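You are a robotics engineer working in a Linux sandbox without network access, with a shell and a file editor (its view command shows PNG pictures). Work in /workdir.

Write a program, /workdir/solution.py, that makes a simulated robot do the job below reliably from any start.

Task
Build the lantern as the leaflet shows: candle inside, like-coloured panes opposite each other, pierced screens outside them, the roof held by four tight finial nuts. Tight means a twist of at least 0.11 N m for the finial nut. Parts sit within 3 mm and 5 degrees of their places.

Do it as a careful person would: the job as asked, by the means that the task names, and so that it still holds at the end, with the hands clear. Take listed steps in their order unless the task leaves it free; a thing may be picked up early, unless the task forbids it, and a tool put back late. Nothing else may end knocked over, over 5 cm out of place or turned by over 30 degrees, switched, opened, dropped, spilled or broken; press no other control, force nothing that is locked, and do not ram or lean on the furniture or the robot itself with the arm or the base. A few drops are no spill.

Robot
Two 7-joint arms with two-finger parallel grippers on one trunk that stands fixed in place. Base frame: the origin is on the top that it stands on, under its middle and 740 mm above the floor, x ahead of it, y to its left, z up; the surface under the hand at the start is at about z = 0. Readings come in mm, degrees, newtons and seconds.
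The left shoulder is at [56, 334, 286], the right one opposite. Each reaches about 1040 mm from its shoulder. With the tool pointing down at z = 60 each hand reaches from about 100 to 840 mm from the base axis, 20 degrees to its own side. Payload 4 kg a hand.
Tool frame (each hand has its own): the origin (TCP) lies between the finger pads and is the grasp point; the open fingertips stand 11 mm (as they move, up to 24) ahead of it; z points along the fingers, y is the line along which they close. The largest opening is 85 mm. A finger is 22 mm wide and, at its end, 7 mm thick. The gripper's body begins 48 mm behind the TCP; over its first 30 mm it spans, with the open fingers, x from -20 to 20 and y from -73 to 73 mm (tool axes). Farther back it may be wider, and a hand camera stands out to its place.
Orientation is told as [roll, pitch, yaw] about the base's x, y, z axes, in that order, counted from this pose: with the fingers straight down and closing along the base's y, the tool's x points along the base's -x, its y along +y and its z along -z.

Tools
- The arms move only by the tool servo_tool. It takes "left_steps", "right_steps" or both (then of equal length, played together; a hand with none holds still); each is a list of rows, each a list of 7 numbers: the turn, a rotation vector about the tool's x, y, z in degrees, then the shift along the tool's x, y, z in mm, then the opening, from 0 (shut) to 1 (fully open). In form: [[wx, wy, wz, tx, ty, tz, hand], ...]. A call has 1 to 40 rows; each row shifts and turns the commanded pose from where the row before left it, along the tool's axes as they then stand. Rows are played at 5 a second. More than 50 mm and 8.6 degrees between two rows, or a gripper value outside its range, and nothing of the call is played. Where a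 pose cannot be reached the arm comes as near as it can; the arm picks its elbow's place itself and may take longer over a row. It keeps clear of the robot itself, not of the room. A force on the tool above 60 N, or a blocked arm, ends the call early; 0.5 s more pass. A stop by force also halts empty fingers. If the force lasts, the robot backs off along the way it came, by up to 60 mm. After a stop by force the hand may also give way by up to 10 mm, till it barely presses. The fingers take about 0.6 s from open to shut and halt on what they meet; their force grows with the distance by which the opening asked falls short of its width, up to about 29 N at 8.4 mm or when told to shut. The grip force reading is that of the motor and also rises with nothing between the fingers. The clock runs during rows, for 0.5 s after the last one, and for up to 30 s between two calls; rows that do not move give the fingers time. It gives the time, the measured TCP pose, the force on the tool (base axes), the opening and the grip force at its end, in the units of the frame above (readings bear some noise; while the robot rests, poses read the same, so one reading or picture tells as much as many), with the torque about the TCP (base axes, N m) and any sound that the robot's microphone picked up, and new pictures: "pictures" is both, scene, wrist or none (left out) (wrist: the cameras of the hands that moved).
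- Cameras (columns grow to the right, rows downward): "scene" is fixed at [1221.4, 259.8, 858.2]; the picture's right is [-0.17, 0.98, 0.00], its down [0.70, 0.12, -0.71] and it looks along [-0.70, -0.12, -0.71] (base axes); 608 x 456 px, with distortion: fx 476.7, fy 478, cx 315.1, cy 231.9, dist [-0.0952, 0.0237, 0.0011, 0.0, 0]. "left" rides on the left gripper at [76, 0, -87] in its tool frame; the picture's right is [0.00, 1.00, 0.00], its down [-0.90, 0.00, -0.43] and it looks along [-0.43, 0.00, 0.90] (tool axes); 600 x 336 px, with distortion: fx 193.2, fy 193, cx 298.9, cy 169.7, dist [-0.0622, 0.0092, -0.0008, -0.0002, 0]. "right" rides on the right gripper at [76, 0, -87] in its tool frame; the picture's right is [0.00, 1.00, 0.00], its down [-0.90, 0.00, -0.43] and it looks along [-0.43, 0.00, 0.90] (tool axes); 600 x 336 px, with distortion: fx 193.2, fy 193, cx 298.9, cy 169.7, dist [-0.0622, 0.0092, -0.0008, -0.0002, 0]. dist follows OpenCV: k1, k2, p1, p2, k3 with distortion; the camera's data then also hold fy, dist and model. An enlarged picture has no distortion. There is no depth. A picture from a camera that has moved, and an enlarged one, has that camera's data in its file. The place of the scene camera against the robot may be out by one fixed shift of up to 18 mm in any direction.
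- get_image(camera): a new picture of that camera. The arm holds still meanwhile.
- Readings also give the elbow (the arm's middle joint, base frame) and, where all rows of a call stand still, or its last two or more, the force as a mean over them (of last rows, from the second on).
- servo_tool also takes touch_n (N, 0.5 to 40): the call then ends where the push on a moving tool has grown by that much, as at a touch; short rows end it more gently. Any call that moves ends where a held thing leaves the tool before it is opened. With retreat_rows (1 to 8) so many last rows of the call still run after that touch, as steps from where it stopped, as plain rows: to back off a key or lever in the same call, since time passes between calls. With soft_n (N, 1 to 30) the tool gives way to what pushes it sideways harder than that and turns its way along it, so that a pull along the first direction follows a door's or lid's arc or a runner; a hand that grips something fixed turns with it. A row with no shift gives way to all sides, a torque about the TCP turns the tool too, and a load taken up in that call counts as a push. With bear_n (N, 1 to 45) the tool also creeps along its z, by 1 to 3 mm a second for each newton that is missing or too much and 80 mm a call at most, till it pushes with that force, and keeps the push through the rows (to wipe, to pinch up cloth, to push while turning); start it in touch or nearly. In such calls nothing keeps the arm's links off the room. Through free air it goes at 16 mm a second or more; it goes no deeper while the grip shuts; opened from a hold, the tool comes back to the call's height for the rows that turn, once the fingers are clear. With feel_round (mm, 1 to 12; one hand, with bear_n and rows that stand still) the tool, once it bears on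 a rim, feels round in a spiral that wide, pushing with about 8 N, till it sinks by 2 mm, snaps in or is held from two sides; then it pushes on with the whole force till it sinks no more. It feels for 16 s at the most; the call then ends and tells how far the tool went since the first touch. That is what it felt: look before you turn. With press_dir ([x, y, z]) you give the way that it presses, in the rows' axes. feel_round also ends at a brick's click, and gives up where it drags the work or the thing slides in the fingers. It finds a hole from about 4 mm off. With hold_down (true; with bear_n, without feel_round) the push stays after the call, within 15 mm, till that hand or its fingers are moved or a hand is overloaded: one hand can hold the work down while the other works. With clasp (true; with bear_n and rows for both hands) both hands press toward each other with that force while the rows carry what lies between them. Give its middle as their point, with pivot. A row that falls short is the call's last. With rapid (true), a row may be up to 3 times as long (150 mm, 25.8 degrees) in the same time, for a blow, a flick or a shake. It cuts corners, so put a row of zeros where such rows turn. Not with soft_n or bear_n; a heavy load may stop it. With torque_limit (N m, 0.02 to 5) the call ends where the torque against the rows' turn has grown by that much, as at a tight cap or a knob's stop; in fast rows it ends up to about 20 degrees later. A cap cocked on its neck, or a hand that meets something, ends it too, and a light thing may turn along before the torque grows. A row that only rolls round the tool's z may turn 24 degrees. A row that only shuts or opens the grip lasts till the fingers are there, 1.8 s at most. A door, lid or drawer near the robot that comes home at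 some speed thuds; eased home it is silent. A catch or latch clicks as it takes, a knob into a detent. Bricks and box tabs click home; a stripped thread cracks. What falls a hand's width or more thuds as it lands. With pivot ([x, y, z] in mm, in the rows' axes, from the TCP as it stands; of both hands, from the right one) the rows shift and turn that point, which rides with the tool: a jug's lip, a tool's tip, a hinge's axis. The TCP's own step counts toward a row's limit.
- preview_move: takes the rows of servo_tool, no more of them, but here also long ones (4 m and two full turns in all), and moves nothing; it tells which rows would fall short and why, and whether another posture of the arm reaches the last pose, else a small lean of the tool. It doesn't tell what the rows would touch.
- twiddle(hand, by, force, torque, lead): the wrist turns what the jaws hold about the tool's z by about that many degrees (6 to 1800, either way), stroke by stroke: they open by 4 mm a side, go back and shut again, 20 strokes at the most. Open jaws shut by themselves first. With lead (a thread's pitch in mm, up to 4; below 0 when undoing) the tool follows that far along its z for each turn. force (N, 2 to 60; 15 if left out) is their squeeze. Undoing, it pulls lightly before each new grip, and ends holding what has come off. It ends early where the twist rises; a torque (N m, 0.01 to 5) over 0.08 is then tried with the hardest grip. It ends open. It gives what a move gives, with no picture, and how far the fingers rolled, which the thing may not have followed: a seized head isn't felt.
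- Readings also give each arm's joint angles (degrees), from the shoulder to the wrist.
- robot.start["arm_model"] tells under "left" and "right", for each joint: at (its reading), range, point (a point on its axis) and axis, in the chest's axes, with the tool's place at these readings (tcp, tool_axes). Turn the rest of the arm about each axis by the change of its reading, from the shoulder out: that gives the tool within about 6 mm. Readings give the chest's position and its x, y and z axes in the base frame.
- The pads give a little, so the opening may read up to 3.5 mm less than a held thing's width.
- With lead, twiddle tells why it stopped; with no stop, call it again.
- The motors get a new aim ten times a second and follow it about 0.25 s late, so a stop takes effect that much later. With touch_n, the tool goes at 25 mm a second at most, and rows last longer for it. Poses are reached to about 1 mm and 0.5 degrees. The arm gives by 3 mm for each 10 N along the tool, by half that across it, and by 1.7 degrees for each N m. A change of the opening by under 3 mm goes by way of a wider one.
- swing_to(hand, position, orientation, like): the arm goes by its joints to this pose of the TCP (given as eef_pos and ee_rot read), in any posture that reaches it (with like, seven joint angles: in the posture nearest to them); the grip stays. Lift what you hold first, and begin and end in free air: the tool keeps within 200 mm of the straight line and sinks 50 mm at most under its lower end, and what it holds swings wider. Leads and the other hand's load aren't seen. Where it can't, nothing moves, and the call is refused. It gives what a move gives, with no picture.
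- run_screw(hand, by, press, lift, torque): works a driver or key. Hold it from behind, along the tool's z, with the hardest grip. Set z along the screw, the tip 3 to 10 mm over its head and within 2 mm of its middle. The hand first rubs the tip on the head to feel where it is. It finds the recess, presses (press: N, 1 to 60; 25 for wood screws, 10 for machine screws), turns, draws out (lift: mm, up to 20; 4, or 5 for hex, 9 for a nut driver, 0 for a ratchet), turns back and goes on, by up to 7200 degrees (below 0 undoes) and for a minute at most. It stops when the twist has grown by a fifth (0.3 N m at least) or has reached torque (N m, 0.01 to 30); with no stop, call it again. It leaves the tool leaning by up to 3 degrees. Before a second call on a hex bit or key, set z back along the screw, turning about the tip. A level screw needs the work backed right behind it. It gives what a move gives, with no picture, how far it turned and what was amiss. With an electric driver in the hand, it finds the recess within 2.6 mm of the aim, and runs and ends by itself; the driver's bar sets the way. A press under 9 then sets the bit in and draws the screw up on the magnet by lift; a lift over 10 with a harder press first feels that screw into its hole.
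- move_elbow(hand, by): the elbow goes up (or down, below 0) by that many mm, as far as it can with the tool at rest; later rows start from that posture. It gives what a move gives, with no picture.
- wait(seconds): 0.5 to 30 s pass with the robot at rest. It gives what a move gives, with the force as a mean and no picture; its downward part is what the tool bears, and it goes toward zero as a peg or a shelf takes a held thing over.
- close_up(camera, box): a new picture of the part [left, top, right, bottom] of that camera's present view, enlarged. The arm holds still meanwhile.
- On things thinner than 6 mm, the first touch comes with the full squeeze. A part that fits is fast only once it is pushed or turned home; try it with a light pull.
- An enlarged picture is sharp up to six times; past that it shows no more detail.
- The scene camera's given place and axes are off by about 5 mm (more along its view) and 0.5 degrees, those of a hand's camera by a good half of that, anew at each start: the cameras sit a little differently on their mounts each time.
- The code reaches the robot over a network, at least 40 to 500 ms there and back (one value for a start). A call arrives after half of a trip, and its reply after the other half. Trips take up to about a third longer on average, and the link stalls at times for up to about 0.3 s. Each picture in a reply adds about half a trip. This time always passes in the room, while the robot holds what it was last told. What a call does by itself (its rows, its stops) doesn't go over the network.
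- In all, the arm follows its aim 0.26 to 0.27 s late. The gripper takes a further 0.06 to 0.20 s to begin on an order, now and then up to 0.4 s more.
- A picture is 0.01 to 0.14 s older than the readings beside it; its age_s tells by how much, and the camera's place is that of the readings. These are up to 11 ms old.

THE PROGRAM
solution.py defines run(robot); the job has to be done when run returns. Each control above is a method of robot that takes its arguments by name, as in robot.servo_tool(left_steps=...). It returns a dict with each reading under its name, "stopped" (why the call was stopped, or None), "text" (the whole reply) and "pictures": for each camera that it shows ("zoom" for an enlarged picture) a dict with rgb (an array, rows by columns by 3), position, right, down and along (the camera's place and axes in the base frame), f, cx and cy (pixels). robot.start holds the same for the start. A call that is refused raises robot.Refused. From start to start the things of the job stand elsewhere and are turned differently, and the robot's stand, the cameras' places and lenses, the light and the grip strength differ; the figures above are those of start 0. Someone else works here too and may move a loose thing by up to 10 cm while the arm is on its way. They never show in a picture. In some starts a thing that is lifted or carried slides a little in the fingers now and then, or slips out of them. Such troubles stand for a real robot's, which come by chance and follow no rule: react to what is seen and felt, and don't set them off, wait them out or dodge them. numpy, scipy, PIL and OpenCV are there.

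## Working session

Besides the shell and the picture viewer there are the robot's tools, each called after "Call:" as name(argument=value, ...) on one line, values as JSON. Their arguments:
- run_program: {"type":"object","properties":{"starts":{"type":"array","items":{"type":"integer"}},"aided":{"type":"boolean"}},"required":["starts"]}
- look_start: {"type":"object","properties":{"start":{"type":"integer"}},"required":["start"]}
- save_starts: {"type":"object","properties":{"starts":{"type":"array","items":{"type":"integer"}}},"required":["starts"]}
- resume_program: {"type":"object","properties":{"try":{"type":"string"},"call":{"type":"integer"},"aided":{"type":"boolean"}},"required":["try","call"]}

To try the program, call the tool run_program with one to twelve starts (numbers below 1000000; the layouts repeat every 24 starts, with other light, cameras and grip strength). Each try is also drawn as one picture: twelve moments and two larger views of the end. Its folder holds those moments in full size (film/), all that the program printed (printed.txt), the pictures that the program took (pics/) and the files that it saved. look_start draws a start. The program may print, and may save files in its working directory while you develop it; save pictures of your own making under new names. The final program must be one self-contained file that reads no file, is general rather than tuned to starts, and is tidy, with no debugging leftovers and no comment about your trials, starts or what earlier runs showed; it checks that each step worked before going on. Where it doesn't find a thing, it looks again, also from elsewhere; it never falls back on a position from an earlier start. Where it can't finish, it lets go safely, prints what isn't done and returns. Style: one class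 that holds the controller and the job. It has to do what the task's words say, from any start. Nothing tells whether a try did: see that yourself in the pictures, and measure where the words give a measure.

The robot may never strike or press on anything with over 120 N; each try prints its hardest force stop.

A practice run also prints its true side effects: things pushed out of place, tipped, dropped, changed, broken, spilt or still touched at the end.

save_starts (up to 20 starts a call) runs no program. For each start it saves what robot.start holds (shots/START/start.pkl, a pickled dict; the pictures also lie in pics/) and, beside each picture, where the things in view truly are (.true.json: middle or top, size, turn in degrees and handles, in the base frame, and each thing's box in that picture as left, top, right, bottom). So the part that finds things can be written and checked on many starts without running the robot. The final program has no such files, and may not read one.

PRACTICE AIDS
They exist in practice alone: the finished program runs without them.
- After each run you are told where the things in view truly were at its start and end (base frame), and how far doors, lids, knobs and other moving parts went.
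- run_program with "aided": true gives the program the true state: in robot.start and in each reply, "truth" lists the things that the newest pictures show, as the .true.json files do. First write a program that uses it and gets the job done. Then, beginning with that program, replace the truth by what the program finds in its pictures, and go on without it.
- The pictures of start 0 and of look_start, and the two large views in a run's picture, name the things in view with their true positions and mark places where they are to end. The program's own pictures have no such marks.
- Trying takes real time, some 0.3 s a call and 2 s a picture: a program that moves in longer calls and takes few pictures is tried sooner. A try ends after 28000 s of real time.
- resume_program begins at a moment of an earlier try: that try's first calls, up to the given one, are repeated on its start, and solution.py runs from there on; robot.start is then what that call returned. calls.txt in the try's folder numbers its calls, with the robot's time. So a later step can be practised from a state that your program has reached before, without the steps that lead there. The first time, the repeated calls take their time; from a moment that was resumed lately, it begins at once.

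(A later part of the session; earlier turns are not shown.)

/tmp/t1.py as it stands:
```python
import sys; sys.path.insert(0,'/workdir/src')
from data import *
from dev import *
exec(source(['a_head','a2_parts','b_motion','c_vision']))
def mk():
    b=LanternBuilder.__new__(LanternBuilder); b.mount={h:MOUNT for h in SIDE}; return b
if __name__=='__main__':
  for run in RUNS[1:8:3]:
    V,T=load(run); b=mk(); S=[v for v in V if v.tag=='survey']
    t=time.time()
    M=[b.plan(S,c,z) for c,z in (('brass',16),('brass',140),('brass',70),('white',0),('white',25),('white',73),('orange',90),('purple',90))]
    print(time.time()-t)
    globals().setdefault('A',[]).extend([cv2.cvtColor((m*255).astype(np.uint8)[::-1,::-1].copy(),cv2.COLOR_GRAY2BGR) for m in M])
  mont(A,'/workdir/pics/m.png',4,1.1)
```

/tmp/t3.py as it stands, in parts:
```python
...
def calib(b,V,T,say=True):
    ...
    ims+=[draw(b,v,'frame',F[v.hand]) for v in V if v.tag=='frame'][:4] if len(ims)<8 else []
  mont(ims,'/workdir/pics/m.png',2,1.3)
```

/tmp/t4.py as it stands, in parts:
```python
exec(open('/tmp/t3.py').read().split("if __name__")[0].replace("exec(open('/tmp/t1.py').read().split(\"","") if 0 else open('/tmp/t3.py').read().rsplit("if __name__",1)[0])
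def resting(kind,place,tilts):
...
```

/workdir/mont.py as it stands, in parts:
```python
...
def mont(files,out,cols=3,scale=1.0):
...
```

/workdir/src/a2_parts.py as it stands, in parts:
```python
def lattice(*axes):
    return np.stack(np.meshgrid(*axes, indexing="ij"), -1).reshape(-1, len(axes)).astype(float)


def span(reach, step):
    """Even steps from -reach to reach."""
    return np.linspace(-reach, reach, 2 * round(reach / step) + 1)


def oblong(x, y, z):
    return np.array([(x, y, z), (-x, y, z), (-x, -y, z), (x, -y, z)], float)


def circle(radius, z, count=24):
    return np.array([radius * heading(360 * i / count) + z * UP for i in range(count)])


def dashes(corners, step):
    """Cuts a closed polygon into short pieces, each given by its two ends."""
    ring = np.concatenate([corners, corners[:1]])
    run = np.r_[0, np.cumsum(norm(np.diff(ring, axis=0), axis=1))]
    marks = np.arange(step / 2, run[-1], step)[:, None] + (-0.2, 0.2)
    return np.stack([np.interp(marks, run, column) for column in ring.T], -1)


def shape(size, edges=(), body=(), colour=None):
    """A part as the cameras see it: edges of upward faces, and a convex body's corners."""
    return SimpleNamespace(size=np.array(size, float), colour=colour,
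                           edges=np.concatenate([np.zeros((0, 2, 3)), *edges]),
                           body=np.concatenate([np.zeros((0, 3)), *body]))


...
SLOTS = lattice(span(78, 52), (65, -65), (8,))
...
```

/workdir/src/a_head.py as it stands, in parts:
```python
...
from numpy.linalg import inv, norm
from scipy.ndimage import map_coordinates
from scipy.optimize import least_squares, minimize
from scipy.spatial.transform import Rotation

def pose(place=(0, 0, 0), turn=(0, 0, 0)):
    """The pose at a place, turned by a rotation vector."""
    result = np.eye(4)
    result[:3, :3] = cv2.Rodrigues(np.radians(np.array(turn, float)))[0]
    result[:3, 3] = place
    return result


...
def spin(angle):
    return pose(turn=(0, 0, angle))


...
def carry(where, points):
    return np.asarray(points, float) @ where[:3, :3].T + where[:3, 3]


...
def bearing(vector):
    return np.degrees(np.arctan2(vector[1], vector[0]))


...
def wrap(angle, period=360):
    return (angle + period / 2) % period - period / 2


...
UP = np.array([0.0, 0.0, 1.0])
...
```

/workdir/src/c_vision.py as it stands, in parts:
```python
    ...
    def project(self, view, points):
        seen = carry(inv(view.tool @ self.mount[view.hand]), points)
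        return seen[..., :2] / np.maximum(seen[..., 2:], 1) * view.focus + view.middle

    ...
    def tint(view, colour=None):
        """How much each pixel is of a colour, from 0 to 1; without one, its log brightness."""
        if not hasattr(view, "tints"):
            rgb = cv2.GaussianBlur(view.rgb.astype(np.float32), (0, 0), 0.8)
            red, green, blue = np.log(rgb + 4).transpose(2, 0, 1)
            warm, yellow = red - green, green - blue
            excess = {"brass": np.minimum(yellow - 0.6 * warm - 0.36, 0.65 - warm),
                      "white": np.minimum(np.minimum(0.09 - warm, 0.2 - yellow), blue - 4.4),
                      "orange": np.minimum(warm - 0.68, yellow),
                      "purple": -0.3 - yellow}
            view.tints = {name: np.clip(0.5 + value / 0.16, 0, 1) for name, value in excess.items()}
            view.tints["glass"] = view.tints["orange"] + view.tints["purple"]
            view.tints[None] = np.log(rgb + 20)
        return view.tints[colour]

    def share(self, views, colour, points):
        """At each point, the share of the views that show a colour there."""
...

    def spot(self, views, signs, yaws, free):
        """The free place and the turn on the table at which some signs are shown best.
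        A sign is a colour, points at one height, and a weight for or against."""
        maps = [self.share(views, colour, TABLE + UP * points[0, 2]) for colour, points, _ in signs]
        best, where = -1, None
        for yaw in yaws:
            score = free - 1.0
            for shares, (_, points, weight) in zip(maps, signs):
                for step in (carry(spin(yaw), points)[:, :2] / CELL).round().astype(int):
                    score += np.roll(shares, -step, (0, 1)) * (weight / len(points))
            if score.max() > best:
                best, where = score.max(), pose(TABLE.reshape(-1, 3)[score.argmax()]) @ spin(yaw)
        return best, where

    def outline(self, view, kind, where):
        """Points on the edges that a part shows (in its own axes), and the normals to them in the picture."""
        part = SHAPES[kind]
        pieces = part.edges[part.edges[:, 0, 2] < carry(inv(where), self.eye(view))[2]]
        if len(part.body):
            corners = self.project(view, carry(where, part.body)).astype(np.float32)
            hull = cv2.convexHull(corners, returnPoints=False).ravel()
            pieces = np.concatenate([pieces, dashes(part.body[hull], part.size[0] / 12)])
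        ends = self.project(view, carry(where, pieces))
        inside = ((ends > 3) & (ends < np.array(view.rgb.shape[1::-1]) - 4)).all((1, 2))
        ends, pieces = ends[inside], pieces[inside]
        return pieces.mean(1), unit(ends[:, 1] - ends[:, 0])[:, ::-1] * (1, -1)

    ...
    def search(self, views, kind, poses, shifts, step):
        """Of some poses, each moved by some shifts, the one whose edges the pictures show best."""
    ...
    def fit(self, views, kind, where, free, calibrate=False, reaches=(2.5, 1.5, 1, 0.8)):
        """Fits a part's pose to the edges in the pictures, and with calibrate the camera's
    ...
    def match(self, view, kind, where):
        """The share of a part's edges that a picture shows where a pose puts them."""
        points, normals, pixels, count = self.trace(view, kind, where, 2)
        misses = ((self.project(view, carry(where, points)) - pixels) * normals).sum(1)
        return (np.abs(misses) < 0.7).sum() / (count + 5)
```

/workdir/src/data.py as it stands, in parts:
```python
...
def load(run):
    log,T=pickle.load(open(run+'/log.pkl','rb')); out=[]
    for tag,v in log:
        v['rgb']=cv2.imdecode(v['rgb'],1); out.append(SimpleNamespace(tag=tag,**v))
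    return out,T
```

```bash
cd /workdir && python3 - <<'E'
s=open('src/a2_parts.py').read()
a=s.index('def shape(')
s=s[:a]+'''def block(x, y, low, high):
    """Points that fill an upright box."""
    return lattice(span(x, 6), span(y, min(y, 6)), span((high - low) / 2, min(6, high - low) / 2) + (low + high) / 2)


def part(size, bulk, signs, edges=(), body=(), colour=None, tilts=(), period=15):
    """A kind of part. bulk fills it. signs tell it in a survey: lists of a colour, points at one
    height and a weight. The cameras fit the edges of its upward faces and the outline of a convex
    body. It can rest at these tilts, and looks the same after a turn by its period."""
    return SimpleNamespace(size=np.array(size, float), bulk=np.concatenate(bulk), signs=signs,
                           edges=np.concatenate([np.zeros((0, 2, 3)), *edges]),
                           body=np.concatenate([np.zeros((0, 3)), *body]),
                           colour=colour, tilts=tilts, period=period)


def sheet(colour, thickness):
    signs = [(colour, lattice(span(38, 19), (0,), (height,)), 0.5) for height in (50, 120)]
    signs += [(colour, lattice(span(30, 30), (-20, 20), (120,)), -0.5),
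              (colour, lattice((-54, 54), (0,), (120,)), -0.5)]
    ends = [[(x, y - 0.2, 124), (x, y + 0.2, 124)] for x in (-45, 45) for y in span(thickness / 4, 0.25)]
    return part((90, thickness, 124), [block(45, thickness / 2, 0, 124)], [signs],
                [dashes(oblong(45, thickness / 2, 124), 4), ends], period=180)


# The parts.
FLOOR, POST_TOP, STUD_TOP, PLATE, BOARD = 18, 146, 160, 3, 8
POSTS = oblong(54, 54, 0)
SQUARE = [("brass", dashes(oblong(reach, reach, 15), 30)[:, 0], weight) for reach, weight in ((60, 1), (80, -1))]
PARTS = {
    "frame": part(
        (140, 140, STUD_TOP), [block(70, 70, 0, FLOOR), *[block(8, 8, 0, 156) + post for post in POSTS]],
        [SQUARE + [("brass", POSTS + 138 * UP, 1)]],
        [dashes(oblong(70, 70, FLOOR), 14), dashes(circle(28.2, 27), 10), dashes(circle(25, 27), 10),
         *[dashes(oblong(8.1, 8.1, POST_TOP) + post, 2.7) for post in POSTS]], period=90),
    "roof": part(
        (138, 138, 80), [block(69, 69, 0, PLATE), block(32, 32, 0, 40), block(11, 11, 40, 78)],
        [SQUARE + [("brass", POSTS + 138 * UP, -0.3)]],
        [dashes(oblong(69, 69, PLATE), 6), *[dashes(circle(3.7, PLATE) + post, 2) for post in POSTS]], period=90),
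    "candle": part(
        (44, 44, 86), [block(20, 20, 0, 65), block(3, 3, 65, 86)],
        [[("white", circle(12, 70, 6), 1), ("white", circle(45, 70, 12), -1)],
         [("white", circle(14, 34, 6), 1), ("white", circle(55, 34, 12), -1)]],
        [dashes(circle(18, 65.5), 5)], [circle(22, 0), circle(22, 65)], tilts=(0, 90)),
    "nut": part(
        (22, 22, 30), [block(10, 10, 0, 28)],
        [[("brass", circle(4, 17, 4), 1), ("brass", circle(25, 17, 12), -1)]],
        body=[circle(*ring) for ring in ((8.5, 0), (11, 5.7), (11, 18), (0.7, 30))],
        colour="brass", tilts=(0, 88, 126)),
    "orange pane": sheet("orange", 3),
    "purple pane": sheet("purple", 3),
    "screen": sheet("brass", 2),
}
KIT = {"orange pane": 2, "purple pane": 2, "frame": 1, "roof": 1, "screen": 4, "candle": 1, "nut": 4}

# The cells of the table that a survey covers.
CELL = 4
TABLE = lattice(np.arange(40, 1000, CELL), np.arange(-400, 680, CELL), (0,)).reshape(240, 270, 3)
'''
open('src/a2_parts.py','w').write(s)
s=open('src/c_vision.py').read().replace('SHAPES','PARTS').replace('''            view.tints["glass"] = view.tints["orange"] + view.tints["purple"]\n''','')
s=s.replace('part = PARTS[kind]','model = PARTS[kind]').replace('part.edges','model.edges').replace('part.body','model.body').replace('part.size','model.size')
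a=s.index('    def spot'); b=s.index('    def outline')
s=s[:a]+'''    def spot(self, views, kind, others):
        """Yields rough poses where a survey shows a kind of part, the likeliest first."""
        model = PARTS[kind]
        scores, yaws = np.full(TABLE.shape[:2], -1.0), np.zeros(TABLE.shape[:2])
        for signs in model.signs:
            maps = [self.share(views, colour, TABLE + UP * points[0, 2]) for colour, points, _ in signs]
            for yaw in [0] if model.tilts else range(0, model.period, 4):
                score = np.zeros_like(scores)
                for shares, (_, points, weight) in zip(maps, signs):
                    for step in (carry(spin(yaw), points)[:, :2] / CELL).round().astype(int):
                        score += np.roll(shares, -step, (0, 1)) * (weight / len(points))
                yaws[score > scores] = yaw
                scores = np.maximum(scores, score)
        taken = [carry(other.pose, PARTS[other.kind].bulk) for other in others]
        taken += [self.leaflet, *[block(90, 90, 0, 1) + place for place in self.shoulder.values()]]
        while True:
            cells = ((np.concatenate(taken) - TABLE[0, 0])[:, :2] / CELL).round().astype(int)
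            mask = np.zeros(scores.shape, bool)
            mask[tuple(np.clip(cells, 0, np.array(scores.shape) - 1).T)] = True
            scores[binary_dilation(mask, iterations=5)] = -1
            best = np.unravel_index(scores.argmax(), scores.shape)
            self.last_score = scores[best]
            if scores[best] < 0.25:
                return
            where = pose(TABLE[best] + UP * BOARD * (kind != "frame")) @ spin(yaws[best])
            taken = [carry(where, model.bulk)]
            yield where

    def spot_leaflet(self, views):
        """Points that fill the room over the largest white patch of the table."""
        white = binary_opening(self.share(views, "white", TABLE) > 0.5, iterations=2)
        labels, count = label(white)
        patch = np.zeros(white.shape, np.uint8)
        if count:
            cells = np.argwhere(labels == np.bincount(labels[white]).argmax())
            cv2.fillConvexPoly(patch, cv2.convexHull(cells[:, ::-1].astype(np.int32)), 1)
        feet = TABLE[::2, ::2][patch[::2, ::2] > 0]
        return np.concatenate([feet + UP * height for height in np.linspace(0, 265, 16)])

'''+s[b:]
open('src/c_vision.py','w').write(s)
s=open('src/a_head.py').read().replace('from scipy.ndimage import map_coordinates\nfrom scipy.optimize import least_squares, minimize\n','from scipy.ndimage import binary_dilation, binary_opening, label\nfrom scipy.optimize import least_squares\nfrom scipy.spatial import cKDTree\n')
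open('src/a_head.py','w').write(s)
E
sed -i 's/SHAPES/PARTS/g' /tmp/t3.py /tmp/t4.py
cat > /tmp/t2.py <<'E'
exec(open('/tmp/t3.py').read().rsplit("if __name__",1)[0])
ims=[]
for run in RUNS:
    V,T=load(run); b=mk(); S=[v for v in V if v.tag=='survey' and (v.hand=='left' or len(sys.argv)>1)]
    b.shoulder={'left':np.array([56,334,286.]),'right':np.array([56,-334,286.])}
    g=lambda n:[t for t in T if n in t['name'] and 'board' not in t['name']]
    t0=time.time(); b.leaflet=b.spot_leaflet(S); things=[]; print(run)
    F=calib(b,V,T,False)
    for k,n in KIT.items():
        it=b.spot(S,k,things); print('  ',k,end=': ')
        for i,w in zip(range(n+1),it):
            t=min(g(k),key=lambda t:norm(np.array(t['centre'][:2])-w[:2,3]))
            e=(np.array(t['centre'])-w[:3,3])@w[:3,:3]
            if i<n: things.append(SimpleNamespace(kind=k,pose=w)); print(round(b.last_score,2),e[:2].round(),round(wrap(bearing(w[:,0])-t['yaw'],PARTS[k].period)) if not PARTS[k].tilts else '',end='; ')
            else: print('| next',round(b.last_score,2),end='')
        print()
    for v in V:
        if v.tag=='sheet':
            t=v.target; th=min(things,key=lambda o:norm(o.pose[:2,3]-t['centre'][:2])); k=th.kind; w=th.pose
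            w=b.search([v],k,[w@spin(a) for a in span(8,1)],carry(w,lattice(span(15,1.5),span(12,1),(0,)))-w[:3,3],1)
            w=b.fit([v],k,w,(0,1,5),reaches=(1.2,1,.8))
            print('     ',k,((np.array(t['centre'])-w[:3,3])@w[:3,:3])[:2],round(wrap(bearing(w[:,0])-t['yaw'],180),1),round(b.match(v,k,w),2),end='')
    print(time.time()-t0)
E
python3 /tmp/t2.py
```

```text
/workdir/runs/014_start1
   orange pane: 0.53 [2. 4.] -7; 0.43 [11. 32.] 53; | next 0.36
   purple pane: 0.63 [1. 3.] -3; 0.59 [-7. -3.] 5; | next 0.47
   frame: 1.59 [-5.  3.] 0; | next 1.3
   roof: 0.85 [ 4. -2.] -1; | next 0.31
   screen: 0.67 [2. 2.] 5; 0.6 [ 21. -29.] 81; 0.52 [17. 38.] 77; 0.5 [3. 5.] 5; | next 0.49
   candle: 0.76 [3. 0.] ; | next 0.45
   nut: 0.92 [ 1. -4.] ; 0.91 [ 0. -5.] ; 0.87 [ 9. -1.] ; 0.79 [3. 5.] ; | next 0.48
      orange pane [ 1.02 28.06] 61.2 0.17      orange pane [ 2.84 -0.42] -0.1 0.72      screen [ -3.18 -53.22] 0.2 0.54      screen [  6.67 -19.29] 78.4 0.25.428518772125244
/workdir/runs/014_start2
   orange pane: 0.56 [-2.  1.] 1; 0.4 [ 18. -38.] -75; | next 0.4
   purple pane: 0.7 [ 1. -2.] -7; 0.57 [ 7. -3.] 1; | next 0.46
   frame: 1.49 [-4. -1.] 5; | next 1.27
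   roof: 0.83 [ 2. -1.] -1; | next 0.31
   screen: 0.63 [ 3. -1.] -7; 0.55 [ 14. -26.] -83; 0.54 [-35.  16.] 61; 0.53 [2. 6.] 1; | next 0.5
   candle: 0.83 [ 4. 14.] ; | next 0.35
   nut: 0.91 [ 1. -3.] ; 0.91 [0. 0.] ; 0.87 [ 2. -3.] ; 0.87 [ 5. -4.] ; | next 0.49
      orange pane [ 16.91 -48.95] -82.1 0.35      orange pane [2.55 0.2 ] 0.3 0.74      screen [ -2.93 -53.27] 0.5 0.54      screen [ -0.25 -26.62] -80.4 0.135.495135068893433
/workdir/runs/014_start6
   orange pane: 0.55 [1. 4.] -2; 0.42 [12. 38.] 62; | next 0.38
   purple pane: 0.69 [4. 1.] -10; 0.56 [ 1. -6.] -2; | next 0.44
   frame: 1.54 [-3.  0.] 1; | next 1.3
   roof: 0.84 [1. 4.] 2; | next 0.29
   screen: 0.65 [-2. -1.] 2; 0.56 [-17.   5.] -42; 0.51 [-28.  28.] 78; 0.5 [2. 6.] 2; | next 0.48
   candle: 0.79 [ 8. 15.] ; | next 0.29
   nut: 0.91 [1. 1.] ; 0.89 [ 1. -4.] ; 0.87 [ 1. -1.] ; 0.83 [3. 2.] ; | next 0.53
      orange pane [ 5.2  32.85] 68.2 0.17      orange pane [0.99 0.22] 0.1 0.68      screen [ -3.44 -53.05] -0.0 0.46      screen [ 10.85 -24.1 ] -35.4 0.285.319388389587402
/workdir/runs/017_start11
   orange pane: 0.51 [6. 2.] -2; 0.38 [-32. -47.] 18; | next 0.38
   purple pane: 0.65 [6. 1.] -2; 0.57 [-4. -5.] -2; | next 0.41
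   frame: 1.6 [6. 1.] -1; | next 1.32
   roof: 0.85 [ 1. -1.] 2; | next 0.35
   screen: 0.66 [-3. -2.] -10; 0.53 [-31. -13.] -62; 0.49 [ 26. -32.] 70; 0.47 [-4.  5.] -2; | next 0.45
   candle: 0.61 [ 2. -3.] ; | next 0.45
   nut: 0.91 [ 4. -1.] ; 0.89 [-1.  0.] ; 0.87 [ 2. -4.] ; 0.83 [-1.  1.] ; | next 0.44
      purple pane [ 1.05 51.64] -0.0 0.63      orange pane [0.17 0.62] -0.1 0.71      screen [-1.18 -0.52] -0.2 0.59      screen [ -3.23 -29.63] -57.9 0.255.540241003036499
/workdir/runs/017_start12
   orange pane: 0.51 [-1.  2.] 6; 0.4 [-20.  30.] 74; | next 0.39
   purple pane: 0.67 [-4. -1.] 6; 0.5 [-7. -2.] 6; | next 0.41
   frame: 1.52 [-4.  3.] -1; | next 1.22
   roof: 0.84 [6. 0.] -2; | next 0.33
   screen: 0.64 [ 9. -3.] 18; 0.51 [ 23. -39.] -86; 0.5 [-29.  -3.] -54; 0.49 [ 7. 24.] 26; | next 0.45
   candle: 0.71 [-4.  1.] ; | next 0.41
   nut: 0.93 [ 2. -2.] ; 0.91 [2. 1.] ; 0.9 [ 3. -2.] ; 0.85 [3. 4.] ; | next 0.4
      orange pane [-36.01  31.85] 67.2 0.26      orange pane [ 0.76 -0.66] -0.0 0.66      screen [-26.04 -32.54] 21.6 0.33      screen [  7.57 -31.39] -46.2 0.345.789063215255737
/workdir/runs/017_start13
   orange pane: 0.52 [-1.  2.] 6; 0.42 [ 9. 32.] 54; | next 0.35
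   purple pane: 0.67 [4. 3.] 2; 0.61 [-4. -2.] 2; | next 0.49
   frame: 1.56 [-2. -4.] 5; | next 1.3
   roof: 0.82 [-1. -4.] 1; | next 0.33
   screen: 0.65 [ 5. -0.] -10; 0.54 [ 18. -21.] -90; 0.5 [ 10. -36.] -58; 0.48 [-1.  3.] -2; | next 0.48
   candle: 0.75 [  68. -242.] ; | next 0.74
   nut: 0.9 [-2. -1.] ; 0.89 [-5. -1.] ; 0.89 [ 1. -3.] ; 0.86 [-1. -6.] ; | next 0.44
      orange pane [ 1.91 27.04] 59.3 0.2      orange pane [ 2.81 -0.19] -0.3 0.77      screen [ -2.8 -53.1] -0.2 0.57      screen [  6.04 -16.26] -85.8 0.185.732651710510254
/workdir/runs/017_start19
   orange pane: 0.52 [-6. -0.] 1; 0.41 [-26. -35.] 9; | next 0.38
   purple pane: 0.67 [-5. -4.] 1; 0.5 [-2. -8.] 1; | next 0.4
   frame: 1.56 [3. 5.] 4; | next 1.32
   roof: 0.84 [3. 2.] -2; | next 0.34
   screen: 0.7 [ 8. -5.] 13; 0.55 [-31.  -9.] -59; 0.48 [ 26. -39.] -83; 0.48 [-2.  4.] 1; | next 0.47
   candle: 0.75 [-1. -1.] ; | next 0.51
   nut: 0.91 [ 1. -3.] ; 0.91 [ 0. -1.] ; 0.87 [ 3. -2.] ; 0.86 [-2.  0.] ; | next 0.41
      purple pane [-0.82 51.46] 0.4 0.74      orange pane [0.57 0.04] 0.3 0.63      screen [ -3.24 -53.4 ] 0.6 0.54      screen [  2.15 -27.32] -60.4 0.315.853372573852539
/workdir/runs/017_start22
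   orange pane: 0.51 [-1.  1.] 1; 0.39 [ 9. 32.] 57; | next 0.36
   purple pane: 0.63 [-1.  0.] 1; 0.58 [-6. -4.] -7; | next 0.47
   frame: 1.57 [-6.  5.] -1; | next 1.28
   roof: 0.84 [ 5. -3.] 0; | next 0.3
   screen: 0.69 [-4.  2.] -3; 0.53 [ 18. -24.] -87; 0.51 [3. 5.] 5; 0.5 [16. 36.] 89; | next 0.49
   candle: 0.76 [ 8. 14.] ; | next 0.39
   nut: 0.91 [-1. -3.] ; 0.88 [ 1. -4.] ; 0.87 [ 2. -4.] ; 0.85 [ 1. -1.] ; | next 0.45
      orange pane [-2.43 27.04] 57.5 0.2      orange pane [ 2.27 -0.94] -0.2 0.71      screen [ -0.75 -53.24] 0.2 0.51      screen [  3.08 -23.69] -80.0 0.265.571164846420288
/workdir/runs/017_start5
   orange pane: 0.57 [-3.  2.] 3; 0.38 [-33. -31.] 11; | next 0.37
   purple pane: 0.65 [-4. -2.] -1; 0.57 [-7. -6.] 3; | next 0.38
   frame: 1.66 [0. 2.] 0; | next 1.25
   roof: 0.85 [ 1. -1.] -1; | next 0.28
   screen: 0.63 [1. 1.] 7; 0.54 [-19.   7.] -41; 0.5 [-14.   0.] -33; 0.48 [4. 3.] 3; | next 0.46
   candle: 0.74 [ 3. -4.] ; | next 0.71
   nut: 0.93 [ 2. -2.] ; 0.91 [2. 2.] ; 0.89 [4. 4.] ; 0.88 [-7. -5.] ; | next 0.52
4.037590980529785
```

```bash
cd /workdir && cat > /tmp/t6.py <<'E'
exec(open('/tmp/t3.py').read().rsplit("if __name__",1)[0])
ims=[]
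for run in RUNS[:6:2]:
    V,T=load(run); b=mk(); F=calib(b,V,T,False)
    for v in V:
        if v.tag=='sheet':
            t=v.target; w=pose(np.array(t['centre'])-62*UP)@spin(t['yaw'])
            for e in (-1,1):
                P=carry(w,lattice(e*45+span(10,.1),span(6,.1),(124,))).reshape(201,121,3); m=b.project(v,P).astype(np.float32)
                im=cv2.remap(v.rgb[:,:,::-1].copy(),m,None,cv2.INTER_CUBIC); im[100,:15]=255
                k=cv2.remap(b.tint(v,'orange' if 'orange' in t['name'] else 'brass' if 'screen' in t['name'] else 'purple'),m,None,cv2.INTER_LINEAR)
                ims.append(np.concatenate([im,np.dstack([(k*255).astype(np.uint8)]*3)],0))
mont(ims,'/workdir/pics/m.png',12,1)
E
python3 /tmp/t6.py
```

```text
(no output)
```

View /workdir/pics/m.png

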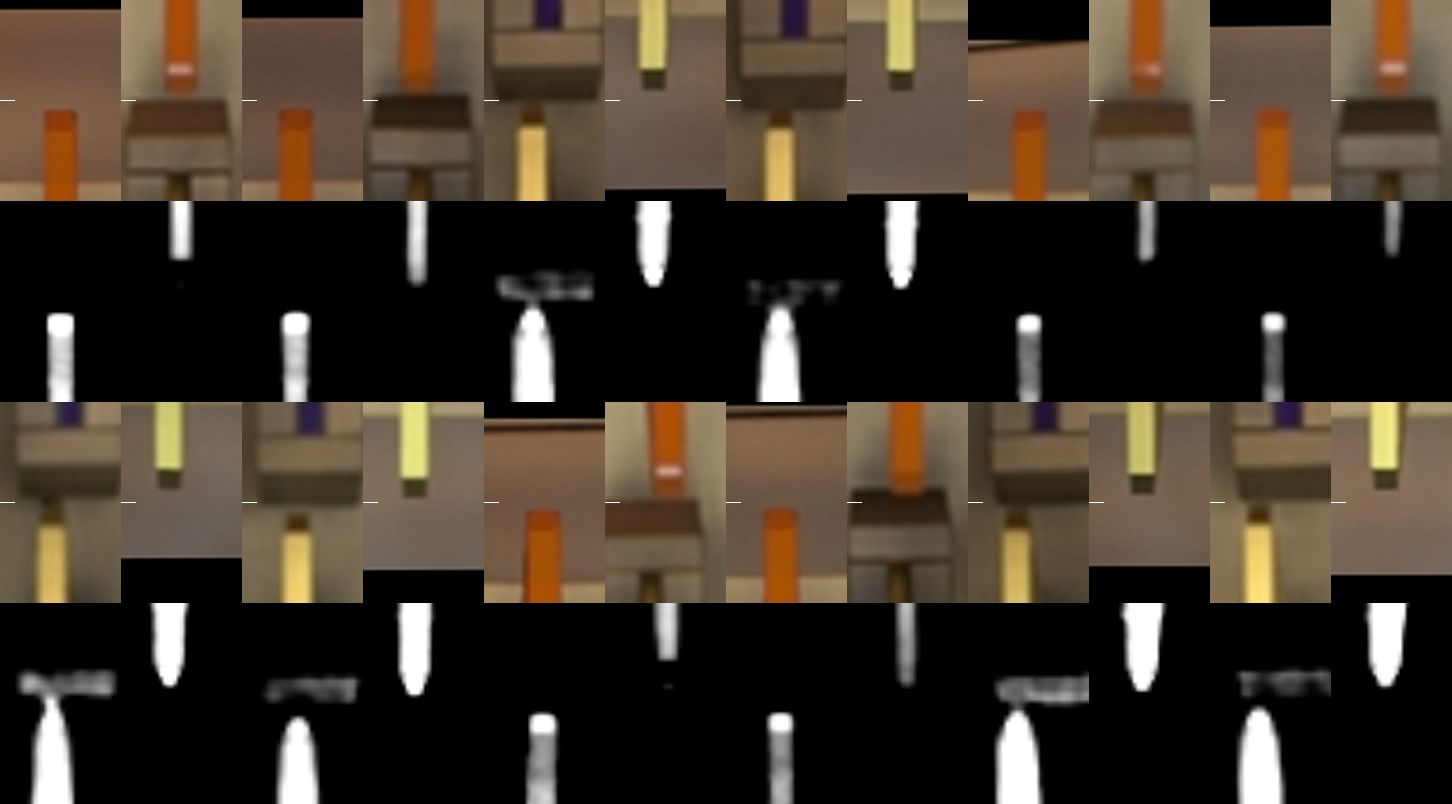

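```bash
cd /workdir && python3 - <<'E'
s=open('src/a2_parts.py').read()
a=s.index('def sheet('); b=s.index('# The parts.')
s=s[:a]+'''def sheet(colour, thickness, end):
    """A pane or a screen. Its corners are cut off; end is the edge of the cut that shows best."""
    signs = [(colour, lattice(span(38, 19), (0,), (height,)), 0.5) for height in (50, 120)]
    signs += [(colour, lattice(span(30, 30), (-20, 20), (120,)), -0.5),
              (colour, lattice((-54, 54), (0,), (120,)), -0.5)]
    sides = lattice(span(40, 4), (-thickness / 2, thickness / 2), (124,))[:, None] + lattice((-0.2, 0.2), (0,), (0,))
    ends = lattice((-end, end), span(0.5, 0.2), (166 - end,))[:, None] + lattice((0,), (-0.2, 0.2), (0,))
    return part((90, thickness, 124), [block(45, thickness / 2, 0, 124)], [signs], [sides, ends], period=180)


'''+s[b:]
s=s.replace('sheet("orange", 3)','sheet("orange", 3, 45)').replace('sheet("purple", 3)','sheet("purple", 3, 45)').replace('sheet("brass", 2)','sheet("brass", 2, 42)')
s=s.replace('''KIT = {"orange pane": 2, "purple pane": 2, "frame": 1, "roof": 1, "screen": 4, "candle": 1, "nut": 4}
''','''SLOTS = lattice((65, -65), span(78, 52), (0,))
PARTS["rack"] = part(
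    (220, 160, 124), [block(110, 80, 0, 124)],
    [[("glass", lattice((30, 65, 100), span(78, 52), (100,)), 1),
      ("glass", lattice((30, 65, 100), span(104, 52), (100,)), -0.5),
      ("glass", lattice((10, 120), span(78, 52), (100,)), -0.3),
      ("brass", lattice((-30, -65, -100), span(78, 52), (100,)), 0.5)]],
    [PARTS["orange pane" if slot[0] > 0 else "screen"].edges + slot for slot in SLOTS], period=360)
KIT = {"rack": 1, "frame": 1, "roof": 1, "candle": 1, "nut": 4}
''')
open('src/a2_parts.py','w').write(s)
s=open('src/c_vision.py').read()
s=s.replace('''            view.tints[None]''','''            view.tints["glass"] = view.tints["orange"] + view.tints["purple"]
            view.tints[None]''').replace('warm - 0.68','warm - 0.63').replace('0.65 - warm','0.63 - warm')
open('src/c_vision.py','w').write(s)
s=open('/tmp/t2.py').read()
s=s.replace("t=min(g(k),key","t=min(g(k) if k!='rack' else [dict(u,yaw=u['yaw']+90) for u in T if 'sheet board' in u['name']],key")
s=s.replace("    for v in V:\n","""    R=things[0].pose; W=[v for v in V if v.tag=='survey' and v.hand=='right']
    if W:
        R=b.search(W,'rack',[R@spin(a) for a in span(6,1)],lattice(span(15,2.5),span(15,2.5),(0,)),2.5); R=b.fit(W,'rack',R,(0,1,5),reaches=(3,2)); print('   rack',[round(b.match(v,'rack',R),2) for v in W])
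    things=[]
    for slot in SLOTS:
        w=R@pose(slot); sc={k:float(b.share(S+W,PARTS[k].signs[0][0][0],carry(w,lattice(span(36,12),(0,),(70,100)))[None]).mean()) for k in ('orange pane','purple pane','screen')}
        k=max(sc,key=sc.get); things.append(SimpleNamespace(kind=k,pose=w)); t=min(g(k),key=lambda t:norm(np.array(t['centre'][:2])-w[:2,3]))
        print(k[0],np.round(list(sc.values()),1),((np.array(t['centre'])-w[:3,3])@w[:3,:3])[:2].round(1),end=' ')
    print()
    for v in V:
""").replace("[w@spin(a) for a in span(8,1)],carry(w,lattice(span(15,1.5),span(12,1),(0,)))","[w@spin(a) for a in span(3,1)],carry(w,lattice(span(5,1),span(6,1),(0,)))")
open('/tmp/t2.py','w').write(s)
E
python3 /tmp/t2.py | grep -v "nut:\|roof:\|frame:"
```

```text
/workdir/runs/014_start1
   rack: 0.86 [-0. -9.] -3; | next 0.51
   candle: 0.76 [3. 0.] ; | next 0.45
   rack [np.float64(0.21), np.float64(0.12), np.float64(0.27), np.float64(0.19)]
p [0.  0.8 0. ] [-0.1  2.3] o [0.3 0.1 0. ] [-0.2 14.9] o [0.2 0.1 0. ] [ -0.2 -24.1] p [0.  0.6 0. ] [ -1.1 -10.8] o [0.7 0.  0. ] [-1.9  2.6] s [0.  0.  0.8] [0.5 0.9] s [0.  0.  0.3] [-0.3 14.2] s [0.  0.  0.3] [ -0.3 -24.8] s [0.  0.  0.6] [ -1.2 -11.5] s [0.  0.  0.8] [-2.   1.8] 
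      orange pane [ 0.37 -0.08] -0.1 0.75      orange pane [ 4.38 22.2 ] -2.1 0.02      screen [-0.08 -0.78] -0.2 0.53      screen [-4.66 -4.75] -2.8 0.356.033865690231323
/workdir/runs/014_start2
   rack: 0.9 [-1. -7.] 1; | next 0.53
   candle: 0.83 [ 4. 14.] ; | next 0.36
   rack [np.float64(0.18), np.float64(0.19), np.float64(0.16), np.float64(0.23)]
p [0.  0.9 0. ] [0.4 0.1] o [0.3 0.1 0. ] [-0.8 13.1] o [0.2 0.1 0. ] [ -0.8 -25.9] p [0.  0.5 0. ] [ -0.5 -12.7] o [0.7 0.  0.1] [-1.6  0.3] s [0.  0.  0.8] [ 0.4 -0.2] s [0.  0.  0.4] [-0.8 12.8] s [0.  0.  0.3] [-0.5 26. ] s [0.  0.  0.5] [ -0.5 -13. ] s [0.  0.  0.8] [-1.6  0. ] 
      orange pane [-0.36  0.04] 0.2 0.6      orange pane [1.32 7.07] 0.3 0.3      screen [ 0.3 -1.5] 0.1 0.61      screen [-5.07 -6.43] -2.1 0.266.102475643157959
/workdir/runs/014_start6
   rack: 0.85 [ -1. -12.] -2; | next 0.49
   candle: 0.79 [ 8. 15.] ; | next 0.29
   rack [np.float64(0.18), np.float64(0.15), np.float64(0.28), np.float64(0.25)]
p [0.  0.9 0. ] [-0.2  0.8] o [0.3 0.  0. ] [ 0.2 14.4] o [0.2 0.1 0. ] [  0.2 -24.6] p [0.  0.5 0. ] [  0.  -11.8] o [0.7 0.  0. ] [-0.2  1.1] s [0.  0.  0.9] [-0.3  1.3] s [0.  0.  0.4] [ 0.1 14.9] s [0.  0.  0.3] [  0.1 -24.1] s [0.  0.  0.5] [ -0.1 -11.3] s [0.  0.  0.9] [-0.3  1.6] 
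      orange pane [ 0.33 -0.15] -0.4 0.72      orange pane [ 3.57 23.01] -0.1 0.04      screen [-0.2  -0.63] -0.6 0.54      screen [-2.64 -4.23] -2.2 0.265.837218523025513
/workdir/runs/017_start11
   rack: 0.86 [3. 1.] 2; | next 0.54
   candle: 0.61 [ 2. -3.] ; | next 0.45
   rack [np.float64(0.18), np.float64(0.17), np.float64(0.22), np.float64(0.26)]
p [0.  0.9 0. ] [-0.   0.3] o [0.3 0.1 0. ] [ 0.2 13.9] o [0.2 0.1 0. ] [  0.2 -25.1] p [0.  0.5 0. ] [ -0.3 -12.1] o [0.8 0.  0. ] [-0.2  0.2] s [0.  0.  0.9] [-0.1  1.5] s [0.  0.  0.4] [-0.  13.7] s [0.  0.  0.3] [ -0.  -25.3] s [0.  0.  0.6] [  0.2 -11.7] s [0.  0.  0.9] [-0.3  1.3] 
      orange pane [ 0.32 -0.27] 0.0 0.67      orange pane [-4.72  7.5 ] 0.1 0.31      screen [ 0.03 -0.49] -0.2 0.53      screen [-2.35 -4.9 ] -3.5 0.336.121887922286987
/workdir/runs/017_start12
   rack: 0.86 [  3. -10.] -2; | next 0.5
   candle: 0.71 [-4.  1.] ; | next 0.41
   rack [np.float64(0.29), np.float64(0.2), np.float64(0.23), np.float64(0.36)]
p [0.  0.9 0. ] [-0.4  0.3] o [0.3 0.1 0. ] [-0.2 12.9] o [0.2 0.1 0. ] [ -0.2 -26.1] p [0.  0.5 0. ] [ -0.7 -12.8] o [0.8 0.  0. ] [0.1 0.6] s [0.  0.  0.9] [-0.5  1.8] s [0.  0.  0.5] [-0.4 14.4] s [0.  0.  0.4] [ -0.4 -24.6] s [0.  0.  0.6] [ -0.9 -11.3] s [0.  0.  0.8] [0.  2.1] 
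      orange pane [ 0.21 -0.08] 0.3 0.53      orange pane [ 3.33 20.73] 1.9 0.09      screen [ 0.22 -1.39] 0.3 0.54      screen [-5.64 -3.46] 0.4 0.466.05539870262146
/workdir/runs/017_start13
   rack: 0.86 [1. 2.] 2; | next 0.48
   candle: 0.75 [  68. -242.] ; | next 0.74
   rack [np.float64(0.32), np.float64(0.2), np.float64(0.24), np.float64(0.29)]
p [0.  0.9 0. ] [-0.  -0.1] o [0.3 0.1 0. ] [ 0.1 12.5] o [0.2 0.1 0. ] [  0.1 -26.5] p [0.  0.5 0. ] [ -0.5 -13.1] o [0.8 0.  0. ] [-0.4 -0.4] s [0.  0.  0.8] [0.5 0.5] s [0.  0.  0.4] [-0.1 13.9] s [0.  0.  0.3] [ -0.1 -25.1] s [0.  0.  0.6] [  0.  -12.4] s [0.  0.  0.8] [-0.5  1. ] 
      orange pane [-0.33 -0.83] -0.6 0.84      orange pane [1.82 6.66] -0.3 0.37      screen [ 0.41 -1.31] -0.5 0.65      screen [-5.33 -5.08] -2.9 0.326.034603595733643
/workdir/runs/017_start19
   rack: 0.84 [ -6. -13.] 1; | next 0.55
   candle: 0.74 [3. 3.] ; | next 0.49
   rack [np.float64(0.21), np.float64(0.22), np.float64(0.08), np.float64(0.25)]
p [0.1 0.2 0. ] [ -0.4 -28.5] o [0.3 0.  0.1] [ -0.6 -15. ] p [0.  0.8 0. ] [-0.1 -2.2] o [0.4 0.1 0. ] [ 0.4 10.5] o [0.2 0.  0. ] [  0.4 -28.5] s [0.  0.  0.4] [-0.3 24.9] s [0.  0.  0.5] [ -0.3 -14.1] s [0.  0.  0.8] [-0.5 -0.6] s [0.  0.  0.6] [-0.  12.1] s [0.  0.  0.2] [ -0.  -26.9] 
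      orange pane [1.79 3.68] -1.3 0.42      orange pane [  6.08 -22.43] 0.3 0.28      screen [ -3.22 -26.67] 0.6 0.35      screen [-0.41 -0.89] 0.4 0.635.945611238479614
/workdir/runs/017_start22
   rack: 0.86 [-0. -9.] -3; | next 0.51
   candle: 0.76 [ 8. 14.] ; | next 0.39
   rack [np.float64(0.3), np.float64(0.15), np.float64(0.28), np.float64(0.34)]
p [0.  0.9 0. ] [-1.2 -0.4] o [0.3 0.1 0. ] [-0.3 12.2] o [0.2 0.1 0. ] [ -0.3 -26.8] p [0.  0.5 0. ] [ -0.1 -13.4] o [0.8 0.  0. ] [ 0.  -0.1] s [0.  0.  0.8] [-0.6  0.7] s [0.  0.  0.3] [-0.4 14.1] s [0.  0.  0.3] [ -0.4 -24.9] s [0.  0.  0.5] [ -0.2 -11.6] s [0.  0.  0.8] [-0.1  1.7] 
      orange pane [ 1.23 -0.91] 0.1 0.67      orange pane [ 4.64 19.35] -0.1 0.0      screen [-0.47 -0.29] -0.1 0.46      screen [-4.9  -4.31] 0.1 0.096.275322198867798
/workdir/runs/017_start5
   rack: 0.82 [ 3. -6.] -1; | next 0.53
   candle: 0.74 [ 3. -4.] ; | next 0.71
p [0.  0.8 0. ] [ 3.6 -4.5] o [0.7 0.1 0. ] [2.4 8.1] p [0.2 0.4 0.1] [ 2.5 20.7] p [0.  0.7 0. ] [  2.5 -18.3] o [0.7 0.  0. ] [ 1.3 -5.6] s [0.  0.  0.8] [ 3.4 -5.1] s [0.  0.  0.8] [2.9 6.8] s [0.  0.  0.8] [ 2.4 20.2] s [0.  0.  0.8] [  2.4 -18.8] s [0.  0.  0.6] [ 1.9 -5.5] 
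4.06233549118042
```

```bash
cd /workdir && sed -i 's/span(78, 52)/ROWS/g; s/^SLOTS = /ROWS = (-78, -26, 26, 78)\nSLOTS = /' src/a2_parts.py && sed -i 's/\[round(b.match(v,.rack.,R),2) for v in W\]/np.array([b.match(v,"rack",R) for v in W])/' /tmp/t2.py && python3 /tmp/t2.py | grep -v "nut:\|roof:\|frame:\|candle:" | cut -c1-260
```

```text
/workdir/runs/014_start1
   rack: 0.92 [2. 5.] -3; | next 0.55
   rack [0.45 0.44 0.53 0.6 ]
p [0.  0.9 0. ] [ 0.  -0.3] o [0.8 0.  0. ] [ 0.3 -0.7] p [0.  0.9 0. ] [-0.1 -0.3] o [0.8 0.  0. ] [-0.5 -0. ] s [0.  0.  0.9] [ 0.6 -0.6] s [0.  0.  0.9] [ 0.2 -0.3] s [0.  0.  0.9] [-0.2  0. ] s [0.  0.  0.8] [-0.6  0.3] 
      orange pane [ 0.33 -0.12] -0.1 0.75      orange pane [ 0.23 -0.4 ] -0.0 0.81      screen [-0.07 -1.6 ] 0.1 0.56      screen [ 0.09 -1.1 ] 0.1 0.565.883475065231323
/workdir/runs/014_start2
   rack: 0.94 [-1. -7.] -3; | next 0.55
   rack [0.54 0.45 0.52 0.59]
p [0.  0.9 0. ] [ 0.8 -0.4] o [0.7 0.  0. ] [-0.3 -0.4] p [0.  0.9 0. ] [ 0.1 -0.2] o [0.7 0.  0.1] [-1.  -0.2] s [0.  0.  0.8] [ 0.8 -0.6] s [0.  0.  0.9] [-0.3 -0.6] s [0.  0.  0.8] [ 0.1 -0.4] s [0.  0.  0.8] [-1.  -0.4] 
      orange pane [-0.34  0.07] 0.3 0.6      orange pane [-0.15  0.2 ] 0.3 0.81      screen [ 0.3  -1.49] 0.2 0.65      screen [ 0.61 -1.4 ] 0.5 0.585.667360544204712
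/workdir/runs/014_start6
   rack: 0.9 [1. 2.] 2; | next 0.54
   rack [0.4  0.44 0.31 0.51]
p [0.  0.9 0. ] [-0.   0.1] o [0.7 0.  0. ] [0.4 0.8] p [0.  0.9 0. ] [0.2 0.6] o [0.7 0.  0. ] [-0.   0.5] s [0.  0.  0.9] [-0.1  0.6] s [0.  0.  0.9] [0.3 1.2] s [0.  0.  0.9] [0.1 1.1] s [0.  0.  0.8] [-0.1  0.9] 
      orange pane [ 0.33 -0.13] -0.3 0.72      orange pane [0.24 0.15] -0.3 0.77      screen [-0.3  -1.52] -0.2 0.54      screen [-0.01 -1.21] -0.2 0.465.6940600872039795
/workdir/runs/017_start11
   rack: 0.94 [0. 4.] -2; | next 0.61
   rack [0.36 0.4  0.44 0.46]
p [0.  0.9 0. ] [ 0.1 -0.3] o [0.8 0.  0. ] [0.4 0.3] p [0.  0.9 0. ] [-0.1  0.3] o [0.8 0.  0. ] [-0.  -0.5] s [0.  0.  0.9] [0.  0.9] s [0.  0.  0.9] [0.1 0.1] s [0.  0.  0.9] [0.4 0.8] s [0.  0.  0.9] [-0.1  0.8] 
      orange pane [ 0.29 -0.3 ] -0.0 0.65      orange pane [0.24 0.64] -0.0 0.74      screen [ 0.03 -1.14] -0.1 0.51      screen [ 0.47 -0.21] -0.2 0.545.580866813659668
/workdir/runs/017_start12
   rack: 0.95 [5. 9.] 2; | next 0.57
   rack [0.58 0.43 0.47 0.57]
p [0.  0.9 0. ] [ 0.4 -0.2] o [0.8 0.  0. ] [ 0.1 -0.5] p [0.  0.9 0. ] [-0.9 -0.2] o [0.8 0.  0. ] [-0.6  0.1] s [0.  0.  0.9] [0.3 0.1] s [0.  0.  0.9] [-0.  -0.3] s [0.  0.  0.9] [-1.1  0. ] s [0.  0.  0.9] [-0.7  0.4] 
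      orange pane [ 0.18 -0.13] 0.3 0.54      orange pane [ 0.05 -0.72] -0.1 0.77      screen [ 0.22 -0.64] 0.2 0.54      screen [-0.3  -0.89] -0.2 0.655.69727087020874
/workdir/runs/017_start13
   rack: 0.94 [-2.  5.] -2; | next 0.57
   rack [0.6  0.32 0.43 0.61]
p [0.  0.9 0. ] [ 0.5 -0.4] o [0.8 0.  0. ] [ 0.1 -0.7] p [0.  0.9 0. ] [-0.9 -0.3] o [0.8 0.  0. ] [-1.2 -0.6] s [0.  0.  0.8] [ 1.  -0.8] s [0.  0.  0.9] [-0.1 -0.4] s [0.  0.  0.9] [-0.4 -0.8] s [0.  0.  0.8] [-1.4 -0.4] 
      orange pane [-0.33 -0.85] -0.6 0.84      orange pane [ 0.09 -0.21] -0.3 0.79      screen [ 0.41 -0.73] -0.5 0.61      screen [ 0.31 -0.79] -0.6 0.685.640183687210083
/workdir/runs/017_start19
   rack: 0.94 [2. 9.] 5; | next 0.55
   rack [0.55 0.45 0.4  0.52]
p [0.  0.9 0. ] [ 0.5 -0.8] o [0.8 0.1 0. ] [-0.2 -0.3] p [0.  0.9 0. ] [-0.3 -0.5] o [0.9 0.  0. ] [-0.4 -0.8] s [0.  0.  0.9] [ 0.1 -0.5] s [0.  0.  0.9] [ 0.  -0.7] s [0.  0.  0.8] [-0.7 -0.2] s [0.  0.  0.9] [-0.7 -0.5] 
      orange pane [ 0.36 -0.72] 0.4 0.56      orange pane [-0.22  0.06] 0.4 0.6      screen [-0.22 -1.61] 0.6 0.63      screen [-0.4  -0.88] 0.4 0.635.765186786651611
/workdir/runs/017_start22
   rack: 0.96 [-6. -3.] 1; | next 0.61
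   rack [0.58 0.39 0.4  0.56]
p [0.  0.9 0. ] [ 0.2 -0.3] o [0.8 0.  0. ] [ 0.6 -0.6] p [0.  0.9 0. ] [ 0.2 -0.3] o [0.8 0.  0. ] [-0.2  0. ] s [0.  0.  0.9] [ 0.8 -0.5] s [0.  0.  0.9] [ 0.5 -0.1] s [0.  0.  0.8] [0.1 0.2] s [0.  0.  0.8] [-0.3  0.5] 
      orange pane [ 0.32 -0.44] -0.1 0.67      orange pane [ 0.32 -0.95] -0.2 0.77      screen [-0.38 -1.6 ] 0.1 0.46      screen [-0.95 -0.97] 0.3 0.465.9223878383636475
/workdir/runs/017_start5
   rack: 0.93 [3. 6.] -1; | next 0.56
p [0.  0.8 0. ] [3.8 6.8] o [0.7 0.1 0. ] [2.6 6.4] p [0.1 0.7 0. ] [2.7 6.1] o [0.7 0.  0. ] [1.5 5.7] s [0.  0.  0.8] [3.6 6.2] s [0.  0.  0.8] [3.1 5.2] s [0.  0.  0.7] [2.6 5.5] s [0.  0.  0.6] [2.1 5.8] 
3.9559481143951416
```

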